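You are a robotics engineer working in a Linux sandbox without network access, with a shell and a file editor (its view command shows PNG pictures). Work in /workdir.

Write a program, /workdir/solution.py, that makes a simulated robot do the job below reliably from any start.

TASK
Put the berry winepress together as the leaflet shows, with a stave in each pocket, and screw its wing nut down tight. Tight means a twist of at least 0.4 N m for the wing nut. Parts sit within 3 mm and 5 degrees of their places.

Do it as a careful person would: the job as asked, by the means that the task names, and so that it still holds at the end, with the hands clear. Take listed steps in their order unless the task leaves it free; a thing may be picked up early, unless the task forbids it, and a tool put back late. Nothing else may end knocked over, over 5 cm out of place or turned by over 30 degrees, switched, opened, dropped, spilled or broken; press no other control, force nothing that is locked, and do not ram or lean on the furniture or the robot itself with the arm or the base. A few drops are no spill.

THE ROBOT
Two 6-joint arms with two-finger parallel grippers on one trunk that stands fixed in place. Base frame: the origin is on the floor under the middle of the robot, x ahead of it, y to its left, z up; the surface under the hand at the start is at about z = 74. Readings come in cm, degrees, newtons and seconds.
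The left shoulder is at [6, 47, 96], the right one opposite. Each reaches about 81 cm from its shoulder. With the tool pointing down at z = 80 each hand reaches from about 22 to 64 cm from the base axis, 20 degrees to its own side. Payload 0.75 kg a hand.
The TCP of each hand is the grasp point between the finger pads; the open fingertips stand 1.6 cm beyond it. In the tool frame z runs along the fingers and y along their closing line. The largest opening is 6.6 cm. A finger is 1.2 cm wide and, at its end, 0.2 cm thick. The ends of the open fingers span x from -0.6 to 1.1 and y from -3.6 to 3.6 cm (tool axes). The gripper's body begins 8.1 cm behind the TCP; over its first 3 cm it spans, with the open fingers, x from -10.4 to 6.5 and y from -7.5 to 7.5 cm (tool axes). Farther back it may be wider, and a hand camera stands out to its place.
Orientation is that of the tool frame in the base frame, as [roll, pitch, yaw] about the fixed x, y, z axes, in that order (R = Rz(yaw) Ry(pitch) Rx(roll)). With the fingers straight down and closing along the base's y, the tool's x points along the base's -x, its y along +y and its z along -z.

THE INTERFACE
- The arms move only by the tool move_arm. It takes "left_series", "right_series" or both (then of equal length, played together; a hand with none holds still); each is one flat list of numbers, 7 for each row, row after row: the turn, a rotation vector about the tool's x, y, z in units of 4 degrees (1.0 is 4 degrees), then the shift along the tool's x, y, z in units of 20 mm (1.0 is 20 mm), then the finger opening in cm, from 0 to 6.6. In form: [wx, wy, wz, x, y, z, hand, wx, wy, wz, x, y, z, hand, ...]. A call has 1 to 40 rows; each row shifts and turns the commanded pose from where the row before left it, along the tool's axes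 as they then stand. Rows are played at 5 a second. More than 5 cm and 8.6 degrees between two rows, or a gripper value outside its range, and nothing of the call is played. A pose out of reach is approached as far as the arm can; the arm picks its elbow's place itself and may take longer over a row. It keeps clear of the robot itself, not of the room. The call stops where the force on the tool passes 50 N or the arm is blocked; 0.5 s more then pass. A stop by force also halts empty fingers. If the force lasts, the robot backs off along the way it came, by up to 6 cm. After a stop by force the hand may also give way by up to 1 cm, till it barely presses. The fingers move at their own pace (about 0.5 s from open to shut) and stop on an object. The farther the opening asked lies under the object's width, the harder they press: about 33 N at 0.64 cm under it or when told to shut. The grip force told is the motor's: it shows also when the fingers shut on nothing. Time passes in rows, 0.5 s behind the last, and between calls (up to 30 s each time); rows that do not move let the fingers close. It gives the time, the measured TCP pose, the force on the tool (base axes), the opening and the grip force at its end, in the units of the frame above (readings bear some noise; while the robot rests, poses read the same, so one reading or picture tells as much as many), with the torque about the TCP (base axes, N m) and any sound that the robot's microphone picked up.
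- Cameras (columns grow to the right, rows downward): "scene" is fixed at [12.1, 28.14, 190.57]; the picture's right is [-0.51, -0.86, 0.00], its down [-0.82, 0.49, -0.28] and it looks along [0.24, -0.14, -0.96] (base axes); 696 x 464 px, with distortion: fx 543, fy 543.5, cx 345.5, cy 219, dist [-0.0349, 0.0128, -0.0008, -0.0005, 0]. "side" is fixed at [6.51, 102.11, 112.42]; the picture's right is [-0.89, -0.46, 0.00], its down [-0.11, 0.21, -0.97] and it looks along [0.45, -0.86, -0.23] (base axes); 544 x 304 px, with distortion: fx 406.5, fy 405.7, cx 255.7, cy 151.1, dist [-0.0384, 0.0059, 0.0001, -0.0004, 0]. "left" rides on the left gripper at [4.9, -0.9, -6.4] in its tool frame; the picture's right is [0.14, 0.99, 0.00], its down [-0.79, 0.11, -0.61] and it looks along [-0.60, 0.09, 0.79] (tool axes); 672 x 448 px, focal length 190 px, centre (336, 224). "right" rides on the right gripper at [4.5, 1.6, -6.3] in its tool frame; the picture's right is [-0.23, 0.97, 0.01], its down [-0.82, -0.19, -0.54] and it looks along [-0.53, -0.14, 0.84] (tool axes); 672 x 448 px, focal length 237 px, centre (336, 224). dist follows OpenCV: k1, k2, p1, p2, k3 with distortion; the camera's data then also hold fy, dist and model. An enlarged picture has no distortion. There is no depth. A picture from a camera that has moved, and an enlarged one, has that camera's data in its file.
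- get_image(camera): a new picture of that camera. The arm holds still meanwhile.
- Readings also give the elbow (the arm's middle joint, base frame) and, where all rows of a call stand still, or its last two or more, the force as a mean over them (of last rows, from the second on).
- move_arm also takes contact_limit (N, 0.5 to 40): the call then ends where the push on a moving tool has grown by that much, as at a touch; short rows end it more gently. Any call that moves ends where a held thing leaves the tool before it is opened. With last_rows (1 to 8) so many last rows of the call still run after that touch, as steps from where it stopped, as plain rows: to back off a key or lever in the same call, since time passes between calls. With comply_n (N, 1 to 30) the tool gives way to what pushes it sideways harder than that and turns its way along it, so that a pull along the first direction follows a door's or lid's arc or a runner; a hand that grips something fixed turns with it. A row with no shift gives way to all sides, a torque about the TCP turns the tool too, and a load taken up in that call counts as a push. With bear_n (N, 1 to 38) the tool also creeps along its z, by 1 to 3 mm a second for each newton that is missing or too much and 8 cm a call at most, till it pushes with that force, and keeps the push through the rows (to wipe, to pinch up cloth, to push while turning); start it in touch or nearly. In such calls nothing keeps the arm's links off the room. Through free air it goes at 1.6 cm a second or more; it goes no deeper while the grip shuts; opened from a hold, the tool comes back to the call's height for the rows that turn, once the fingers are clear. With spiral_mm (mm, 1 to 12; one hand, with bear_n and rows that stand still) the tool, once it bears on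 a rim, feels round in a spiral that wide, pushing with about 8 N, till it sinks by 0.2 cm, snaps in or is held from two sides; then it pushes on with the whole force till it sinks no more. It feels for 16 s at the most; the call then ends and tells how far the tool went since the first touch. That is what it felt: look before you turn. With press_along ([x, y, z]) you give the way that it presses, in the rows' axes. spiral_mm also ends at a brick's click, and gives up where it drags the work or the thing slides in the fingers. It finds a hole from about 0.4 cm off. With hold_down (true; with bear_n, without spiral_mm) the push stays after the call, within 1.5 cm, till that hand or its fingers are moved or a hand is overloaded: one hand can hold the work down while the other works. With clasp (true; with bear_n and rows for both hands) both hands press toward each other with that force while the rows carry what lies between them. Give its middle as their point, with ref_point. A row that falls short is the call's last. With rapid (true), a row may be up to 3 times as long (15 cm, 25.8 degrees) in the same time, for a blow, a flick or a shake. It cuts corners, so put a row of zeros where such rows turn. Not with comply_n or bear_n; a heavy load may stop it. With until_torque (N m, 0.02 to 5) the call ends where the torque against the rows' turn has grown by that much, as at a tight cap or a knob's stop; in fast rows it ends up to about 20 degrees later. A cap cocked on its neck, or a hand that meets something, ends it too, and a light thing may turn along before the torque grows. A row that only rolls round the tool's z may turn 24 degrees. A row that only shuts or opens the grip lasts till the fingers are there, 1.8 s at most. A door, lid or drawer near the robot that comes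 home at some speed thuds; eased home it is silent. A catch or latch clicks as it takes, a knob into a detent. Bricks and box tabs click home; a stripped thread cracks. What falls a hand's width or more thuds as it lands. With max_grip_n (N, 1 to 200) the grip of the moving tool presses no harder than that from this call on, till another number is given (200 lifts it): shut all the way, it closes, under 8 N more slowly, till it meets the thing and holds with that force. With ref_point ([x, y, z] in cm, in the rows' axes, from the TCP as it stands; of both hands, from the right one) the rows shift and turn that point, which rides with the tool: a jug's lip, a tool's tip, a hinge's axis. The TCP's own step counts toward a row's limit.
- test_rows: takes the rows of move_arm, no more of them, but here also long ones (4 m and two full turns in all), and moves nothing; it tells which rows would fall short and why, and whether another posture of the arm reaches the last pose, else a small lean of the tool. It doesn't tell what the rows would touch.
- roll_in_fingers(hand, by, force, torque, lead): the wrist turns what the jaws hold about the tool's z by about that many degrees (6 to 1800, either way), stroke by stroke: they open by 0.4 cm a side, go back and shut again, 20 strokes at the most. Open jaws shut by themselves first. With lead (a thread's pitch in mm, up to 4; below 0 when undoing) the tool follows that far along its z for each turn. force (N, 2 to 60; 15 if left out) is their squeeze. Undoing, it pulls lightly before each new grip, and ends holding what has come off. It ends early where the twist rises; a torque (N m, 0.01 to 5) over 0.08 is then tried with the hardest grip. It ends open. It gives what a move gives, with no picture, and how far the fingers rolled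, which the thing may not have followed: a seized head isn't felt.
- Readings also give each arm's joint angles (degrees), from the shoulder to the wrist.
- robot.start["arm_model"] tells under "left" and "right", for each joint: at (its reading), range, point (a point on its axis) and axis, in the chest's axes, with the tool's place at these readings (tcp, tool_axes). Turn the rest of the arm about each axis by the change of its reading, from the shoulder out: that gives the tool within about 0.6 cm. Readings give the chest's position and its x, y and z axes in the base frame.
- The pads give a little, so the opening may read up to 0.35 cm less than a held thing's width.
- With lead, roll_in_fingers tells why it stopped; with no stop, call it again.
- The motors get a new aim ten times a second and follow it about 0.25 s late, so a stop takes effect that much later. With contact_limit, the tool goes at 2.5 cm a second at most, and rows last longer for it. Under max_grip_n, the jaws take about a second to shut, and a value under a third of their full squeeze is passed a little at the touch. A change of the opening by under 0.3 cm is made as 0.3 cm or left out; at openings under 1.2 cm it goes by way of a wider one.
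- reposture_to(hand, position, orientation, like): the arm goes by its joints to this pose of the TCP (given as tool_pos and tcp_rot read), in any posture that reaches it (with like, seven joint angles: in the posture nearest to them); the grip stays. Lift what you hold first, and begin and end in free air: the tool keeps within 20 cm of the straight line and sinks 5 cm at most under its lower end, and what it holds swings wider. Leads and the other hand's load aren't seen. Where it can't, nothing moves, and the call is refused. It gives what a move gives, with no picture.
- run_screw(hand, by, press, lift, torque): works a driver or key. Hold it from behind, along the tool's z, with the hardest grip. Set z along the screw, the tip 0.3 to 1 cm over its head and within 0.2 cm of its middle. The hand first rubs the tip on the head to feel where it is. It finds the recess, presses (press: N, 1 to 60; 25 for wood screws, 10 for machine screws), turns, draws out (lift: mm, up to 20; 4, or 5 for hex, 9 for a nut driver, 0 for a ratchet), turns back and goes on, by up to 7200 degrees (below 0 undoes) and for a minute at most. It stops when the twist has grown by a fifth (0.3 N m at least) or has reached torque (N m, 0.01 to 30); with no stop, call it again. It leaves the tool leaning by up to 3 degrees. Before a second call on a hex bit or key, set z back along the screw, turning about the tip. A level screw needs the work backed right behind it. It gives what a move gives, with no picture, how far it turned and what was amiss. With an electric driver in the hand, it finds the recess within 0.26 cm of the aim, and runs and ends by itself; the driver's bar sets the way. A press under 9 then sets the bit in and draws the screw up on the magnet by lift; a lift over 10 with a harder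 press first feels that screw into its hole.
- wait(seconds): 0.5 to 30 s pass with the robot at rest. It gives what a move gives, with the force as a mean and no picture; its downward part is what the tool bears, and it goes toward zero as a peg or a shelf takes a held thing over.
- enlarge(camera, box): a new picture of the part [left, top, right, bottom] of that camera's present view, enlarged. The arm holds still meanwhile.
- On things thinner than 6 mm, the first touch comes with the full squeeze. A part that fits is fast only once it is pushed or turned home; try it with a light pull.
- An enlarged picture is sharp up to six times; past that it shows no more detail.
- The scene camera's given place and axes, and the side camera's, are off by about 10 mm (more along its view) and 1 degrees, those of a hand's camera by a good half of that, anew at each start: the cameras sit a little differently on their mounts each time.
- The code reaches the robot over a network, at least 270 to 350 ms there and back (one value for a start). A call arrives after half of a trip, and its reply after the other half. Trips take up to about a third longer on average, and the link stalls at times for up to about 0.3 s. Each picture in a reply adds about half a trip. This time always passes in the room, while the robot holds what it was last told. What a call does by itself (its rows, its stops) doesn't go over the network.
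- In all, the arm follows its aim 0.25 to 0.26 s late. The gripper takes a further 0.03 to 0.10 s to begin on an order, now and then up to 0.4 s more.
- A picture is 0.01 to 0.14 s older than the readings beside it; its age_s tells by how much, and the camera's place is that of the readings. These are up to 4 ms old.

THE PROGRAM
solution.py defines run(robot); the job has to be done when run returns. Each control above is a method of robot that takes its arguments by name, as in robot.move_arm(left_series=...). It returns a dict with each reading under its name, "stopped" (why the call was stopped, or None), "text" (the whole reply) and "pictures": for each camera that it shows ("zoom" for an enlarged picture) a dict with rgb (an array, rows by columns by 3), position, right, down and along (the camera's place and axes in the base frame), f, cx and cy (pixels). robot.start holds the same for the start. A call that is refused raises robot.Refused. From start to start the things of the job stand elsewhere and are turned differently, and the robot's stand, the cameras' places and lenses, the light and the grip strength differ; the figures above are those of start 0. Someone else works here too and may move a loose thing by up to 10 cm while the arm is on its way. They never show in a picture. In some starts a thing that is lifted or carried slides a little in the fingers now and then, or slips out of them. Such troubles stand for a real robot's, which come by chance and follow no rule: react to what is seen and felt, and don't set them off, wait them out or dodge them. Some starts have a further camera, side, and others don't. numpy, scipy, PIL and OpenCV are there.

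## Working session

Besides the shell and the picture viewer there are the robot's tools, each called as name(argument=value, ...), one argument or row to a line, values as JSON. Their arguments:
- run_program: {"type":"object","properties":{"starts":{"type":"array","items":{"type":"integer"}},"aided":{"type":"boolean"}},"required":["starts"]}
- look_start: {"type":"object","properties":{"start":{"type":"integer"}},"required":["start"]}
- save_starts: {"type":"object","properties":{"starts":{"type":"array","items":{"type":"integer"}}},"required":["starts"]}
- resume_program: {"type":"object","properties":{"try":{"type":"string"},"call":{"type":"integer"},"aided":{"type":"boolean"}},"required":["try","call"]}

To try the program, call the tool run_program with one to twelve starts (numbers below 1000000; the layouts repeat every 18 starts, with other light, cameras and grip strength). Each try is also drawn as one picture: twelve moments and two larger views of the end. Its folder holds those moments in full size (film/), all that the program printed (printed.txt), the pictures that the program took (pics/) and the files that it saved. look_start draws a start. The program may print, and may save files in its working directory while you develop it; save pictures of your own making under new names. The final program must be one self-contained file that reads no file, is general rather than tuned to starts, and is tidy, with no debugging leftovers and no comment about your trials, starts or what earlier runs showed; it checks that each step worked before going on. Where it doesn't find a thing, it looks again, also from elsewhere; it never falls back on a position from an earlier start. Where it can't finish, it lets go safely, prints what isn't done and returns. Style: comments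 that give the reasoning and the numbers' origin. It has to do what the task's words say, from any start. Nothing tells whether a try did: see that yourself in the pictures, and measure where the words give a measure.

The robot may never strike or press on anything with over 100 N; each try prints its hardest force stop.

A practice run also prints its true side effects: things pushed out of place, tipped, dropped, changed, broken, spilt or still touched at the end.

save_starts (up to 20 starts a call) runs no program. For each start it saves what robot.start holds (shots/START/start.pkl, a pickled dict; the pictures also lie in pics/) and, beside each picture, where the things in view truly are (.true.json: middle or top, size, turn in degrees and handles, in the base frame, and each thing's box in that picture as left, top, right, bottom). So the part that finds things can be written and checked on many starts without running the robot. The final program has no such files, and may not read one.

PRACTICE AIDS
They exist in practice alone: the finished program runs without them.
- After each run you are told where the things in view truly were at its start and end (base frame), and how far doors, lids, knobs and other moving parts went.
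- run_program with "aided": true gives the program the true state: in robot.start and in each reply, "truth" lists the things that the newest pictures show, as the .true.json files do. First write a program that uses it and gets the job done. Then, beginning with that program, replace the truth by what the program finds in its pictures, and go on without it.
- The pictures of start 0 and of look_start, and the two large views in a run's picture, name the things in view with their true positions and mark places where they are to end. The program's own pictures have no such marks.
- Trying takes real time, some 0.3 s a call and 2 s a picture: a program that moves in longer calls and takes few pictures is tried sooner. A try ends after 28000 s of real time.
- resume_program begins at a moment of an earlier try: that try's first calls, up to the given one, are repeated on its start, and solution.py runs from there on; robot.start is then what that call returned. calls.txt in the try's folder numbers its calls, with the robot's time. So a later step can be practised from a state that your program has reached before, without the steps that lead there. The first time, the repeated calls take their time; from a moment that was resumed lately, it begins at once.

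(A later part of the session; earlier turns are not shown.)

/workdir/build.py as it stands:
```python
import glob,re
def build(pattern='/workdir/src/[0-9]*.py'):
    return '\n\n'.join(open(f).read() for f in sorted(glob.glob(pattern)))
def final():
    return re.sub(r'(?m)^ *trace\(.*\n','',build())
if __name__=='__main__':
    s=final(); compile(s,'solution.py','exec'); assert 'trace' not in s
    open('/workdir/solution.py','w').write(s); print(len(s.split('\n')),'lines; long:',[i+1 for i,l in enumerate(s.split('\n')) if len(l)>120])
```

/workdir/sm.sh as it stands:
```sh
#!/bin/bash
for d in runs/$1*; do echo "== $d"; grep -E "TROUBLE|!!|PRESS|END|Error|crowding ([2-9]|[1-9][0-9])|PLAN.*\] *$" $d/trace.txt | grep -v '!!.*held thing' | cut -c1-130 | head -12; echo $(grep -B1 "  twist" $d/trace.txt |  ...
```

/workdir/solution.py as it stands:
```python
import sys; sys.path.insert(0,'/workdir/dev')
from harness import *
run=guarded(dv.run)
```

run_program(
  starts=[132,133,134,135,136,137,138,139,140,141,142,143],
  aided=true,
)

```text
start 132: the program ran to its end; ended at 1708 s after 825 calls; force stops 0; side effects: none; picture: runs/061_start132/film.png
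truly, at the start (base frame, cm): stave middle [25.8, 46.9, 77.8], turned 105.0 degrees; stave middle [26.8, 43.1, 77.8], turned -76.0 degrees; stave middle [27.8, 39.3, 77.8], turned 105.0 degrees; stave middle [28.8, 35.5, 77.8], turned 103.0 degrees; stave middle [29.8, 31.7, 77.8], turned 102.0 degrees; stave middle [37.8, -0.8, 77.8], turned 45.0 degrees; stave middle [35.0, -3.6, 77.8], turned 45.0 degrees; stave middle [32.2, -6.4, 77.8], turned 45.0 degrees; stave middle [29.5, -9.2, 77.8], turned 45.0 degrees; stave middle [26.7, -12.0, 77.8], turned 42.0 degrees; drain disc middle [40.9, 57.3, 74.0], turned -84.0 degrees; pressing plate middle [57.6, -7.4, 74.9], turned 170.0 degrees; spacer block middle [29.1, -29.1, 74.4], turned -80.0 degrees; thrust collar middle [41.4, 4.3, 73.7], turned 166.0 degrees; hoop middle [46.8, 26.4, 74.9], turned 142.0 degrees; wing nut middle [56.8, 7.5, 74.8], turned -8.0 degrees
truly, at the end (base frame, cm): stave middle [40.3, 19.0, 80.4], turned 35.0 degrees; stave middle [47.7, 13.3, 80.4], turned 70.0 degrees; stave middle [42.9, 10.0, 80.4], turned -1.0 degrees; stave middle [38.4, 16.6, 80.4], turned 70.0 degrees; stave middle [40.0, 11.0, 80.4], turned -38.0 degrees; stave middle [43.2, 19.9, 80.4], turned 178.0 degrees; stave middle [45.8, 10.8, 80.4], turned -146.0 degrees; stave middle [47.7, 16.3, 80.4], turned 106.0 degrees; stave middle [46.0, 18.8, 80.4], turned -38.0 degrees; stave middle [38.3, 13.5, 80.4], turned 106.0 degrees; drain disc middle [43.0, 14.9, 79.5], turned 35.0 degrees; pressing plate middle [43.1, 14.9, 82.2], turned 169.0 degrees; spacer block middle [43.0, 15.0, 85.2], turned -170.0 degrees; thrust collar middle [43.1, 14.9, 87.1], turned 149.0 degrees; hoop middle [43.0, 14.8, 84.9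], turned -92.0 degrees; wing nut middle [43.0, 14.9, 89.4], turned -47.0 degrees
A step did not work: the drain disc was no longer in its place.
The press is together and its nut is tight.

start 133: the program ran to its end; ended at 1841 s after 849 calls; force stops 0; side effects: none; picture: runs/061_start133/film.png
truly, at the start (base frame, cm): stave middle [46.4, 26.4, 78.5], turned -76.0 degrees; stave middle [47.4, 22.5, 78.5], turned 106.0 degrees; stave middle [48.5, 18.7, 78.5], turned 106.0 degrees; stave middle [49.6, 14.8, 78.5], turned 106.0 degrees; stave middle [50.7, 11.0, 78.5], turned 106.0 degrees; stave middle [47.9, -28.1, 78.5], turned 65.0 degrees; stave middle [46.2, -31.8, 78.5], turned 65.0 degrees; stave middle [44.5, -35.4, 78.5], turned -112.0 degrees; stave middle [42.8, -39.0, 78.5], turned 65.0 degrees; stave middle [41.2, -42.6, 78.5], turned 65.0 degrees; drain disc middle [49.6, 39.0, 74.6], turned 133.0 degrees; pressing plate middle [63.8, -25.8, 75.5], turned 5.0 degrees; spacer block middle [31.2, -34.8, 75.0], turned 67.0 degrees; thrust collar middle [71.0, -37.7, 74.3], turned -106.0 degrees; hoop middle [39.4, 1.1, 75.5], turned -49.0 degrees; wing nut middle [46.8, -19.4, 75.4], turned -120.0 degrees
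truly, at the end (base frame, cm): stave middle [57.2, 1.6, 81.1], turned -8.0 degrees; stave middle [51.4, -4.2, 81.1], turned 99.0 degrees; stave middle [52.8, -6.9, 81.1], turned 135.0 degrees; stave middle [54.0, 1.0, 81.1], turned 27.0 degrees; stave middle [59.8, 0.2, 81.1], turned 135.0 degrees; stave middle [61.2, -2.5, 81.1], turned 99.0 degrees; stave middle [55.6, -8.3, 81.1], turned -9.0 degrees; stave middle [51.9, -1.1, 81.1], turned 63.0 degrees; stave middle [58.6, -7.8, 81.1], turned -152.0 degrees; stave middle [60.8, -5.6, 81.1], turned -117.0 degrees; drain disc middle [56.4, -3.4, 80.2], turned -160.0 degrees; pressing plate middle [56.4, -3.4, 82.9], turned -3.0 degrees; spacer block middle [56.4, -3.3, 86.0], turned 179.0 degrees; thrust collar middle [56.4, -3.3, 87.9], turned -129.0 degrees; hoop middle [56.4, -3.4, 85.6], turned -99.0 degrees; wing nut middle [56.3, -3.4, 90.2], turned 72.0 degrees
A step did not work: the drain disc was no longer in its place.
The press is together and its nut is tight.

start 134: the program ran to its end; ended at 1798 s after 889 calls; force stops 0; side effects: none; picture: runs/061_start134/film.png
truly, at the start (base frame, cm): stave middle [38.8, 39.3, 78.7], turned 80.0 degrees; stave middle [38.2, 35.3, 78.7], turned -98.0 degrees; stave middle [37.5, 31.3, 78.7], turned 80.0 degrees; stave middle [36.8, 27.3, 78.7], turned 80.0 degrees; stave middle [36.1, 23.3, 78.7], turned 80.0 degrees; stave middle [34.1, -1.4, 78.7], turned -128.0 degrees; stave middle [31.4, -4.4, 78.7], turned 49.0 degrees; stave middle [28.7, -7.5, 78.7], turned 49.0 degrees; stave middle [26.0, -10.5, 78.7], turned 49.0 degrees; stave middle [23.3, -13.6, 78.7], turned -128.0 degrees; drain disc middle [52.5,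 41.5, 74.7], turned 3.0 degrees; pressing plate middle [35.0, 13.1, 75.6], turned 89.0 degrees; spacer block middle [69.1, -22.9, 75.1], turned 39.0 degrees; thrust collar middle [25.5, -37.2, 74.4], turned 147.0 degrees; hoop middle [56.3, 24.0, 75.6], turned 154.0 degrees; wing nut middle [39.9, -49.1, 75.5], turned 135.0 degrees
truly, at the end (base frame, cm): stave middle [51.8, 0.4, 81.3], turned 94.0 degrees; stave middle [50.6, 3.3, 81.3], turned 130.0 degrees; stave middle [44.8, 4.7, 81.3], turned 22.0 degrees; stave middle [41.7, -0.4, 81.3], turned -86.0 degrees; stave middle [47.9, 4.9, 81.3], turned -14.0 degrees; stave middle [51.1, -2.7, 81.3], turned -122.0 degrees; stave middle [48.7, -4.7, 81.3], turned 22.0 degrees; stave middle [42.4, 2.7, 81.3], turned 58.0 degrees; stave middle [45.5, -4.9, 81.3], turned 166.0 degrees; stave middle [42.9, -3.2, 81.3], turned 130.0 degrees; drain disc middle [46.7, 0.0, 80.4], turned -146.0 degrees; pressing plate middle [46.8, -0.1, 83.1], turned -29.0 degrees; spacer block middle [46.8, 0.0, 86.3], turned 116.0 degrees; thrust collar middle [46.7, 0.1, 88.2], turned 44.0 degrees; hoop middle [46.7, 0.1, 85.9], turned 76.0 degrees; wing nut middle [46.7, 0.0, 90.6], turned 28.0 degrees
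The press is together and its nut is tight.

start 135: the program ran to its end; ended at 1633 s after 820 calls; force stops 0; side effects: none; picture: runs/061_start135/film.png
truly, at the start (base frame, cm): stave middle [34.6, 15.6, 78.9], turned 69.0 degrees; stave middle [33.3, 12.2, 78.9], turned 69.0 degrees; stave middle [32.0, 8.7, 78.9], turned 69.0 degrees; stave middle [30.7, 5.2, 78.9], turned 69.0 degrees; stave middle [29.3, 1.7, 78.9], turned 69.0 degrees; stave middle [24.3, -22.0, 78.9], turned 98.0 degrees; stave middle [24.8, -25.7, 78.9], turned 98.0 degrees; stave middle [25.3, -29.4, 78.9], turned 98.0 degrees; stave middle [25.9, -33.1, 78.9], turned 98.0 degrees; stave middle [26.4, -36.8, 78.9], turned 98.0 degrees; drain disc middle [56.2, -22.6, 75.2], turned 88.0 degrees; pressing plate middle [33.3, -10.1, 76.1], turned -1.0 degrees; spacer block middle [59.6, 28.7, 75.6], turned 128.0 degrees; thrust collar middle [40.4, -27.2, 74.9], turned -133.0 degrees; hoop middle [48.0, 8.0, 76.1], turned 13.0 degrees; wing nut middle [64.8, -51.9, 76.0], turned -14.0 degrees
truly, at the end (base frame, cm): stave middle [49.0, -6.7, 81.3], turned 141.0 degrees; stave middle [50.7, -9.0, 81.3], turned 105.0 degrees; stave middle [50.5, -11.8, 81.3], turned 68.0 degrees; stave middle [43.6, -6.3, 81.3], turned 33.0 degrees; stave middle [41.8, -8.5, 81.3], turned 69.0 degrees; stave middle [48.7, -14.1, 81.3], turned -147.0 degrees; stave middle [43.2, -13.8, 81.3], turned 141.0 degrees; stave middle [45.9, -14.9, 81.3], turned 177.0 degrees; stave middle [41.7, -11.4, 81.3], turned -75.0 degrees; stave middle [46.4, -5.6, 81.3], turned 177.0 degrees; drain disc middle [46.1, -10.2, 80.4], turned 113.0 degrees; pressing plate middle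 [46.1, -10.1, 83.0], turned 26.0 degrees; spacer block middle [46.2, -10.2, 85.9], turned 155.0 degrees; thrust collar middle [46.1, -10.2, 87.6], turned -46.0 degrees; hoop middle [46.1, -10.1, 85.5], turned -93.0 degrees; wing nut middle [46.1, -10.2, 89.8], turned -7.0 degrees
The press is together and its nut is tight.

start 136: the program ran to its end; ended at 1804 s after 850 calls; force stops 0; side effects: none; picture: runs/061_start136/film.png
truly, at the start (base frame, cm): stave middle [37.7, 29.5, 79.5], turned 84.0 degrees; stave middle [37.3, 25.7, 79.5], turned 84.0 degrees; stave middle [37.0, 21.9, 79.5], turned 84.0 degrees; stave middle [36.6, 18.1, 79.5], turned 84.0 degrees; stave middle [36.2, 14.4, 79.5], turned 84.0 degrees; stave middle [37.0, -11.9, 79.5], turned 77.0 degrees; stave middle [36.1, -15.6, 79.5], turned 77.0 degrees; stave middle [35.3, -19.3, 79.5], turned 77.0 degrees; stave middle [34.4, -23.0, 79.5], turned 77.0 degrees; stave middle [33.6, -26.7, 79.5], turned 77.0 degrees; drain disc middle [66.0, -15.6, 75.8], turned -133.0 degrees; pressing plate middle [38.3, -1.5, 76.7], turned -6.0 degrees; spacer block middle [57.7, 33.5, 76.2], turned 100.0 degrees; thrust collar middle [59.6, -32.5, 75.5], turned 14.0 degrees; hoop middle [54.4, 15.1, 76.7], turned 150.0 degrees; wing nut middle [39.2, -42.5, 76.6], turned -179.0 degrees
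truly, at the end (base frame, cm): stave middle [58.7, 1.4, 82.0], turned -44.0 degrees; stave middle [50.7, -2.9, 82.0], turned -81.0 degrees; stave middle [56.0, 2.6, 82.0], turned -8.0 degrees; stave middle [52.1, -5.5, 82.0], turned 136.0 degrees; stave middle [59.7, -4.1, 82.0], turned 64.0 degrees; stave middle [60.1, -1.2, 82.0], turned 100.0 degrees; stave middle [51.1, 0.1, 82.0], turned 64.0 degrees; stave middle [54.7, -6.6, 82.0], turned 172.0 degrees; stave middle [57.7, -6.2, 82.0], turned -152.0 degrees; stave middle [53.2, 2.2, 82.0], turned -152.0 degrees; drain disc middle [55.5, -2.1, 81.2], turned -113.0 degrees; pressing plate middle [55.3, -2.0, 83.7], turned -59.0 degrees; spacer block middle [55.4, -2.0, 86.7], turned 156.0 degrees; thrust collar middle [55.4, -1.9, 88.5], turned -9.0 degrees; hoop middle [55.4, -2.0, 86.3], turned 82.0 degrees; wing nut middle [55.4, -2.0, 90.6], turned -66.0 degrees
The press is together and its nut is tight.

start 137: the program ran to its end; ended at 2041 s after 1025 calls; force stops 0; side effects: none; picture: runs/061_start137/film.png
truly, at the start (base frame, cm): stave middle [45.7, 29.0, 77.9], turned 84.0 degrees; stave middle [45.2, 25.2, 77.9], turned 83.0 degrees; stave middle [44.8, 21.4, 77.9], turned 83.0 degrees; stave middle [44.3, 17.5, 77.9], turned 83.0 degrees; stave middle [43.9, 13.7, 77.9], turned 83.0 degrees; stave middle [47.2, -13.8, 77.9], turned 105.0 degrees; stave middle [48.2, -17.5, 77.9], turned 105.0 degrees; stave middle [49.2, -21.2, 77.9], turned 105.0 degrees; stave middle [50.1, -25.0, 77.9], turned 105.0 degrees; stave middle [51.1, -28.7, 77.9], turned 105.0 degrees; drain disc middle [63.3, -23.1, 74.2], turned 29.0 degrees; pressing plate middle [41.2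, 4.1, 75.0], turned -127.0 degrees; spacer block middle [56.4, 45.7, 74.6], turned 59.0 degrees; thrust collar middle [49.7, -43.1, 73.9], turned 162.0 degrees; hoop middle [65.7, 14.7, 75.0], turned -167.0 degrees; wing nut middle [42.4, -39.3, 74.9], turned -116.0 degrees
truly, at the end (base frame, cm): stave middle [61.4, 7.6, 80.4], turned 137.0 degrees; stave middle [54.9, 0.5, 80.4], turned 138.0 degrees; stave middle [53.5, 3.0, 80.4], turned 102.0 degrees; stave middle [58.7, 8.8, 80.4], turned 174.0 degrees; stave middle [55.8, 8.2, 80.4], turned 30.0 degrees; stave middle [62.8, 5.0, 80.5], turned 103.0 degrees; stave middle [60.6, -0.1, 80.4], turned 30.0 degrees; stave middle [53.7, 6.0, 80.4], turned -114.0 degrees; stave middle [57.7, -0.8, 80.4], turned -6.0 degrees; stave middle [62.6, 2.0, 80.4], turned 66.0 degrees; drain disc middle [58.1, 4.1, 79.6], turned -5.0 degrees; pressing plate middle [58.2, 4.1, 82.2], turned -160.0 degrees; spacer block middle [58.1, 4.1, 85.1], turned -67.0 degrees; thrust collar middle [58.2, 4.1, 87.0], turned 114.0 degrees; hoop middle [58.1, 3.9, 84.8], turned -95.0 degrees; wing nut middle [58.2, 4.0, 89.2], turned -104.0 degrees
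A step did not work: stopped in row 7 (right hand): the held thing left the tool.
The press is together and its nut is tight.

start 138: the program ran to its end; ended at 2040 s after 955 calls; force stops 0; side effects: none; picture: runs/061_start138/film.png
truly, at the start (base frame, cm): stave middle [34.4, 25.7, 77.8], turned 92.0 degrees; stave middle [34.6, 21.9, 77.8], turned 91.0 degrees; stave middle [34.7, 18.0, 77.8], turned -84.0 degrees; stave middle [34.9, 14.2, 77.8], turned -88.0 degrees; stave middle [35.0, 10.4, 77.8], turned 92.0 degrees; stave middle [30.3, -10.6, 77.8], turned 86.0 degrees; stave middle [30.0, -14.4, 77.8], turned 86.0 degrees; stave middle [29.7, -18.3, 77.8], turned -98.0 degrees; stave middle [29.4, -22.1, 77.8], turned 86.0 degrees; stave middle [29.1, -25.9, 77.8], turned 86.0 degrees; drain disc middle [39.1, 38.4, 74.0], turned -12.0 degrees; pressing plate middle [55.9, 18.0, 74.9], turned -141.0 degrees; spacer block middle [38.1, -48.7, 74.4], turned -147.0 degrees; thrust collar middle [37.0, -35.2, 73.7], turned -102.0 degrees; hoop middle [53.9, -17.2, 74.9], turned 132.0 degrees; wing nut middle [69.5, -26.0, 74.8], turned 112.0 degrees
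truly, at the end (base frame, cm): stave middle [53.1, 2.2, 80.2], turned -42.0 degrees; stave middle [50.3, 3.5, 80.2], turned -6.0 degrees; stave middle [45.3, -2.3, 80.3], turned 102.0 degrees; stave middle [46.6, -5.0, 80.2], turned -42.0 degrees; stave middle [47.5, 2.8, 80.3], turned 30.0 degrees; stave middle [54.6, -0.4, 80.2], turned 102.0 degrees; stave middle [45.5, 0.6, 80.3], turned -114.0 degrees; stave middle [52.2, -5.5, 80.2], turned 30.0 degrees; stave middle [49.4, -6.1, 80.3], turned 174.0 degrees; stave middle [54.2, -3.3, 80.2], turned -114.0 degrees; drain disc middle [49.8, -1.3, 79.4], turned -168.0 degrees; pressing plate middle [49.9, -1.3, 82.0], turned -178.0 degrees; spacer block middle [49.7, -1.3, 84.9], turned 87.0 degrees; thrust collar middle [49.9, -1.4, 86.8], turned -28.0 degrees; hoop middle [49.9, -1.4, 84.6], turned 84.0 degrees; wing nut middle [49.9, -1.3, 89.0], turned 180.0 degrees
A step did not work: the spacer block was no longer in its place.
A step did not work: the right arm does not reach.
A step did not work: stopped in row 7 (right hand): the held thing left the tool.
The press is together and its nut is tight.

start 139: the program ran to its end; ended at 1892 s after 888 calls; force stops 0; side effects: none; picture: runs/061_start139/film.png
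truly, at the start (base frame, cm): stave middle [33.8, 41.6, 78.4], turned 95.0 degrees; stave middle [34.1, 37.3, 78.4], turned 95.0 degrees; stave middle [34.4, 33.1, 78.4], turned 95.0 degrees; stave middle [34.8, 28.9, 78.4], turned 95.0 degrees; stave middle [35.1, 24.6, 78.4], turned 95.0 degrees; stave middle [41.7, -6.1, 78.4], turned 89.0 degrees; stave middle [41.7, -10.3, 78.4], turned 89.0 degrees; stave middle [41.6, -14.6, 78.4], turned 90.0 degrees; stave middle [41.5, -18.8, 78.4], turned 89.0 degrees; stave middle [41.4, -23.1, 78.4], turned 89.0 degrees; drain disc middle [48.6, 58.0, 74.2], turned 16.0 degrees; pressing plate middle [36.7, 14.4, 75.2], turned 145.0 degrees; spacer block middle [67.4, -39.7, 74.7], turned 110.0 degrees; thrust collar middle [61.8, -7.9, 73.9], turned -102.0 degrees; hoop middle [57.0, 30.3, 75.2], turned -25.0 degrees; wing nut middle [51.9, -6.6, 75.1], turned -69.0 degrees
truly, at the end (base frame, cm): stave middle [53.4, 5.5, 81.1], turned -28.0 degrees; stave middle [55.2, 15.5, 81.1], turned 8.0 degrees; stave middle [51.2, 7.9, 81.1], turned -64.0 degrees; stave middle [58.4, 14.9, 81.1], turned -28.0 degrees; stave middle [52.2, 14.0, 81.1], turned 44.0 degrees; stave middle [61.0, 9.3, 81.1], turned 80.0 degrees; stave middle [60.6, 12.5, 81.1], turned 116.0 degrees; stave middle [50.7, 11.1, 81.1], turned 80.0 degrees; stave middle [59.6, 6.4, 81.1], turned 43.0 degrees; stave middle [56.6, 5.0, 81.1], turned 8.0 degrees; drain disc middle [55.9, 10.2, 80.2], turned -96.0 degrees; pressing plate middle [56.0, 10.2, 83.0], turned -87.0 degrees; spacer block middle [55.8, 10.3, 86.3], turned -152.0 degrees; hoop middle [55.8, 10.1, 86.0], turned -82.0 degrees; wing nut middle [55.9, 10.2, 90.8], turned -62.0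 degrees; stave stand middle [33.7, 33.5, 74.6], turned -85.0 degrees
The press is together and its nut is tight.

start 140: the program ran to its end; ended at 1802 s after 870 calls; force stops 0; side effects: none; picture: runs/061_start140/film.png
truly, at the start (base frame, cm): stave middle [39.5, 22.9, 78.8], turned 90.0 degrees; stave middle [39.5, 18.8, 78.8], turned 90.0 degrees; stave middle [39.6, 14.7, 78.8], turned 90.0 degrees; stave middle [39.6, 10.5, 78.8], turned 90.0 degrees; stave middle [39.6, 6.4, 78.8], turned 90.0 degrees; stave middle [30.7, -24.0, 78.8], turned 75.0 degrees; stave middle [29.6, -27.9, 78.8], turned 75.0 degrees; stave middle [28.6, -31.9, 78.8], turned 75.0 degrees; stave middle [27.6, -35.9, 78.8], turned 75.0 degrees; stave middle [26.5, -39.9, 78.8], turned 75.0 degrees; drain disc middle [63.0, 30.0, 74.8], turned -164.0 degrees; pressing plate middle [54.0, 9.9, 75.7], turned -143.0 degrees; spacer block middle [55.5, -19.1, 75.2], turned -10.0 degrees; thrust collar middle [65.9, -20.6, 74.5], turned -98.0 degrees; hoop middle [58.3, -37.4, 75.7], turned -117.0 degrees; wing nut middle [34.3, -2.0, 75.6], turned 26.0 degrees
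truly, at the end (base frame, cm): stave middle [53.6, -1.3, 81.5], turned 168.0 degrees; stave middle [56.4, -2.8, 81.5], turned 132.0 degrees; stave middle [48.8, -9.8, 81.5], turned 133.0 degrees; stave middle [57.1, -8.8, 81.5], turned 61.0 degrees; stave middle [50.5, -1.6, 81.5], turned 25.0 degrees; stave middle [57.8, -5.7, 81.5], turned -83.0 degrees; stave middle [48.2, -3.8, 81.5], turned -119.0 degrees; stave middle [54.8, -11.0, 81.5], turned -155.0 degrees; stave middle [47.5, -6.9, 81.5], turned -83.0 degrees; stave middle [51.6, -11.4, 81.5], turned 168.0 degrees; drain disc middle [52.6, -6.4, 80.6], turned -145.0 degrees; pressing plate middle [52.5, -6.3, 83.3], turned -79.0 degrees; spacer block middle [52.5, -6.3, 86.5], turned -82.0 degrees; thrust collar middle [52.6, -6.3, 88.5], turned -80.0 degrees; hoop middle [52.6, -6.3, 86.2], turned -101.0 degrees; wing nut middle [52.6, -6.4, 90.9], turned -48.0 degrees
The press is together and its nut is tight.

start 141: the program ran to its end; ended at 1559 s after 786 calls; force stops 0; side effects: none; picture: runs/061_start141/film.png
truly, at the start (base frame, cm): stave middle [34.5, 15.9, 78.5], turned -91.0 degrees; stave middle [34.3, 11.7, 78.5], turned -90.0 degrees; stave middle [34.2, 7.5, 78.5], turned 88.0 degrees; stave middle [34.0, 3.3, 78.5], turned 88.0 degrees; stave middle [33.8, -0.9, 78.5], turned 88.0 degrees; stave middle [31.9, -27.6, 78.5], turned -98.0 degrees; stave middle [31.3, -31.8, 78.5], turned 82.0 degrees; stave middle [30.7, -36.0, 78.5], turned 82.0 degrees; stave middle [30.2, -40.1, 78.5], turned 82.0 degrees; stave middle [29.6, -44.3, 78.5], turned 82.0 degrees; drain disc middle [47.7, 17.6, 74.4], turned 43.0 degrees; pressing plate middle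 [42.2, -25.9, 75.4], turned 179.0 degrees; spacer block middle [56.0, -20.3, 74.8], turned -4.0 degrees; thrust collar middle [54.2, -46.0, 74.1], turned -56.0 degrees; hoop middle [27.1, -12.7, 75.4], turned -24.0 degrees; wing nut middle [65.3, -45.4, 75.3], turned 20.0 degrees
truly, at the end (base frame, cm): stave middle [51.0, -6.6, 81.3], turned -38.0 degrees; stave middle [47.9, -5.4, 81.3], turned 179.0 degrees; stave middle [50.7, -15.1, 81.3], turned 34.0 degrees; stave middle [47.6, -15.9, 81.3], turned -2.0 degrees; stave middle [42.7, -12.1, 81.3], turned 106.0 degrees; stave middle [42.8, -8.9, 81.3], turned 70.0 degrees; stave middle [44.7, -6.3, 81.3], turned -147.0 degrees; stave middle [44.5, -14.9, 81.3], turned 142.0 degrees; stave middle [52.8, -9.2, 81.3], turned -74.0 degrees; stave middle [52.6, -12.5, 81.3], turned -110.0 degrees; drain disc middle [47.8, -10.8, 80.3], turned 85.0 degrees; pressing plate middle [47.7, -10.7, 83.1], turned 42.0 degrees; spacer block middle [47.7, -10.7, 86.4], turned -81.0 degrees; thrust collar middle [47.8, -10.6, 88.4], turned 47.0 degrees; hoop middle [47.6, -10.6, 86.0], turned -92.0 degrees; wing nut middle [47.7, -10.7, 90.8], turned 0.0 degrees
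The press is together and its nut is tight.

start 142: the program ran to its end; ended at 1906 s after 899 calls; force stops 0; side effects: none; picture: runs/061_start142/film.png
truly, at the start (base frame, cm): stave middle [48.4, 26.5, 78.9], turned 100.0 degrees; stave middle [49.0, 22.9, 78.9], turned 97.0 degrees; stave middle [49.7, 19.2, 78.9], turned 100.0 degrees; stave middle [50.4, 15.6, 78.9], turned 100.0 degrees; stave middle [51.0, 11.9, 78.9], turned 100.0 degrees; stave middle [36.1, -10.6, 78.9], turned 80.0 degrees; stave middle [35.5, -14.2, 78.9], turned 80.0 degrees; stave middle [34.8, -17.9, 78.9], turned 80.0 degrees; stave middle [34.1, -21.6, 78.9], turned 80.0 degrees; stave middle [33.5, -25.2, 78.9], turned -103.0 degrees; drain disc middle [50.2, 42.2, 75.3], turned 151.0 degrees; pressing plate middle [64.2, 37.4, 76.1], turned 44.0 degrees; spacer block middle [37.0, 8.0, 75.6], turned -93.0 degrees; thrust collar middle [23.7, -20.3, 75.0], turned -168.0 degrees; hoop middle [46.1, -28.2, 76.1], turned 33.0 degrees; wing nut middle [38.8, -42.2, 76.0], turned -21.0 degrees
truly, at the end (base frame, cm): stave middle [58.0, -1.0, 81.3], turned 95.0 degrees; stave middle [48.7, -1.8, 81.3], turned 95.0 degrees; stave middle [49.9, -4.4, 81.3], turned 131.0 degrees; stave middle [54.5, 3.1, 81.3], turned 167.0 degrees; stave middle [56.9, 1.6, 81.3], turned 132.0 degrees; stave middle [52.3, -5.9, 81.3], turned -13.0 degrees; stave middle [51.6, 2.9, 81.3], turned 23.0 degrees; stave middle [57.4, -3.8, 81.3], turned -121.0 degrees; stave middle [55.2, -5.7, 81.3], turned -157.0 degrees; stave middle [49.4, 1.0, 81.3], turned 59.0 degrees; drain disc middle [53.4, -1.4, 80.5], turned -177.0 degrees; pressing plate middle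 [53.4, -1.3, 83.0], turned 76.0 degrees; spacer block middle [53.5, -1.4, 85.9], turned -31.0 degrees; thrust collar middle [53.5, -1.4, 87.6], turned 61.0 degrees; hoop middle [53.4, -1.3, 85.5], turned 77.0 degrees; wing nut middle [53.4, -1.4, 89.8], turned 125.0 degrees
A step did not work: stopped in row 2 (right hand): the held thing left the tool.
The press is together and its nut is tight.

start 143: the program ran to its end; ended at 1858 s after 872 calls; force stops 0; side effects: none; picture: runs/061_start143/film.png
truly, at the start (base frame, cm): stave middle [48.6, 34.8, 78.6], turned 74.0 degrees; stave middle [47.5, 31.0, 78.6], turned 74.0 degrees; stave middle [46.4, 27.2, 78.6], turned 74.0 degrees; stave middle [45.4, 23.4, 78.6], turned 74.0 degrees; stave middle [44.3, 19.6, 78.6], turned -104.0 degrees; stave middle [47.6, -17.7, 78.6], turned 47.0 degrees; stave middle [44.7, -20.4, 78.6], turned 43.0 degrees; stave middle [41.9, -23.1, 78.6], turned -135.0 degrees; stave middle [39.0, -25.8, 78.6], turned 43.0 degrees; stave middle [36.2, -28.5, 78.6], turned 43.0 degrees; drain disc middle [58.3, 50.0, 74.8], turned -104.0 degrees; pressing plate middle [65.8, -31.9, 75.6], turned 177.0 degrees; spacer block middle [32.3, -7.7, 75.2], turned 98.0 degrees; thrust collar middle [42.2, -44.2, 74.5], turned 63.0 degrees; hoop middle [58.9, 28.3, 75.6], turned 98.0 degrees; wing nut middle [67.5, -13.5, 75.5], turned 69.0 degrees
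truly, at the end (base frame, cm): stave middle [58.3, 6.4, 81.1], turned 170.0 degrees; stave middle [62.2, 2.2, 81.1], turned 98.0 degrees; stave middle [60.9, 4.9, 81.1], turned 134.0 degrees; stave middle [55.3, 6.0, 81.1], turned 26.0 degrees; stave middle [61.7, -0.7, 81.1], turned -118.0 degrees; stave middle [53.8, -1.8, 81.1], turned 133.0 degrees; stave middle [52.5, 1.0, 81.1], turned 97.0 degrees; stave middle [56.5, -3.3, 81.1], turned -10.0 degrees; stave middle [53.1, 3.9, 81.1], turned -118.0 degrees; stave middle [59.5, -2.9, 81.1], turned -154.0 degrees; drain disc middle [57.4, 1.7, 80.3], turned 156.0 degrees; pressing plate middle [57.4, 1.6, 82.9], turned -108.0 degrees; spacer block middle [57.5, 1.6, 85.9], turned 162.0 degrees; thrust collar middle [57.5, 1.7, 87.8], turned -8.0 degrees; hoop middle [57.5, 1.5, 85.6], turned 79.0 degrees; wing nut middle [57.4, 1.6, 90.1], turned -167.0 degrees
A step did not work: stopped in row 8 (right hand): the held thing left the tool.
The press is together and its nut is tight.
```

```bash
cd /workdir && ./sm.sh 061 2>&1 | grep -v "^nut height" | cut -c1-130 | head -70
```

```text
== runs/061_start132
[96] TROUBLE the drain disc was no longer in its place
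[500] PRESS hoop -1.8 left (0, 12, 0, 0.5, 0) [-0.39  5.72  3.25]
[825] END t 1707.6 [] 16 [-0.13 -0.63 -0.06] []
== runs/061_start133
[90] TROUBLE the drain disc was no longer in its place
[510] PRESS hoop 0.2 right (180, 41, 0, 0.5, 0) [-0.27 -5.75  3.08]
[849] END t 1840.2 [] 16 [ 0.22 -0.44 -0.15] []
== runs/061_start134
[457] PRESS hoop -1.9 left (0, 33, 0, 0.5, 0) [0.39 5.68 3.55]
[479] PRESS hoop -1.3 right (180, 41, 0, 0.5, 0) [ 0.22 -5.91  3.54]
[861] PRESS hoop 2.1 left (0, 33, 0, 0.5, 0) [-0.17  6.11  2.9 ]
[889] END t 1797.0 [] 16 [-0.69 -0.72 -0.24] []
== runs/061_start135
[466] PRESS hoop -1.8 right (180, 24, 0, 0.5, 0) [-0.33 -5.4   3.01]
[810] PRESS hoop -0.4 right (180, 24, 0, 0.5, 0) [-0.01 -5.28  3.16]
[820] END t 1632.4 [] 16 [-0.17  0.03 -0.21] []
== runs/061_start136
[850] END t 1803.4 [] 16 [ 0.32 -0.18 -0.14] []
== runs/061_start137
[97] TROUBLE stopped in row 7 (right hand): the held thing left the tool
[533] PRESS hoop 0.2 left (0, 33, 0, 0.5, 0) [-0.47  5.47  3.47]
[560] PRESS hoop -0.1 left (180, 55, 0, 0.5, 0) [-0.16 -5.37  3.41]
[588] PRESS hoop 2.2 left (180, 63, 0, 0.5, 0) [-0.05 -5.25  2.96]
[990] PRESS hoop 5.5 left (0, 63, 0, 0.5, 0) [-0.35  5.69  2.85]
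[1025] END t 2040.9 [] 16 [ 0.07  0.42 -0.11] ['hoop 0.21 0']
== runs/061_start138
[450] PRESS hoop -1.0 right (180, 33, 0, 0.5, 0) [ 0.5  -5.36  3.24]
[519] TROUBLE the spacer block was no longer in its place
[581] TROUBLE the right arm does not reach
[608] TROUBLE stopped in row 7 (right hand): the held thing left the tool
[926] PRESS hoop 0.2 left (0, 41, 0, 0.5, 0) [0.08 5.71 2.97]
[955] END t 2039.3 [] 16 [-0.28  0.08 -0.06] ['spacer block 0.21 0']
== runs/061_start139
[487] PRESS hoop 0.8 left (0, 33, 0, 0.5, 0) [-0.3   6.    3.05]
[575] PLAN thrust collar 0 13.1 right (0, 33, 0, 3.4, 0) [34.3  -0.   73.27]
[878] PRESS hoop 3.4 left (180, 55, 0, 0.5, 0) [-0.17 -6.26  3.02]
[888] END t 1891.1 [] 16 [ 0.09  0.48 -0.02] ['hoop 0.21 1']
== runs/061_start140
[124]   travel left crowding 4.6 (9, 88)
[458] PRESS hoop 0.2 left (0, 48, 0, 0.5, 0) [-0.24  6.02  3.41]
[485] PRESS hoop -0.5 right (180, 33, 0, 0.5, 0) [-0.09 -5.95  3.09]
[870] END t 1800.9 [] 16 [-0.33  0.21 -0.04] []
== runs/061_start141
[786] END t 1558.7 [] 16 [-0.06  0.39 -0.06] []
== runs/061_start142
[512] TROUBLE stopped in row 2 (right hand): the held thing left the tool
[899] END t 1905.5 [] 16 [-0.41  0.3  -0.07] []
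== runs/061_start143
[476] PRESS hoop -0.4 left (0, 41, 0, 0.5, 0) [0.09 5.51 3.03]
[513] TROUBLE stopped in row 8 (right hand): the held thing left the tool
[872] END t 1857.2 [] 16 [-0.22 -0.09 -0.13] []
```

```bash
cd /workdir && python build.py && wc -l solution.py && diff solution.py dev/built_060.py | head; grep -n "trace\|truth\|start [0-9]" solution.py | head; ls runs | tail -3
```

```text
2004 lines; long: []
2003 solution.py
061_start141
061_start142
061_start143
```

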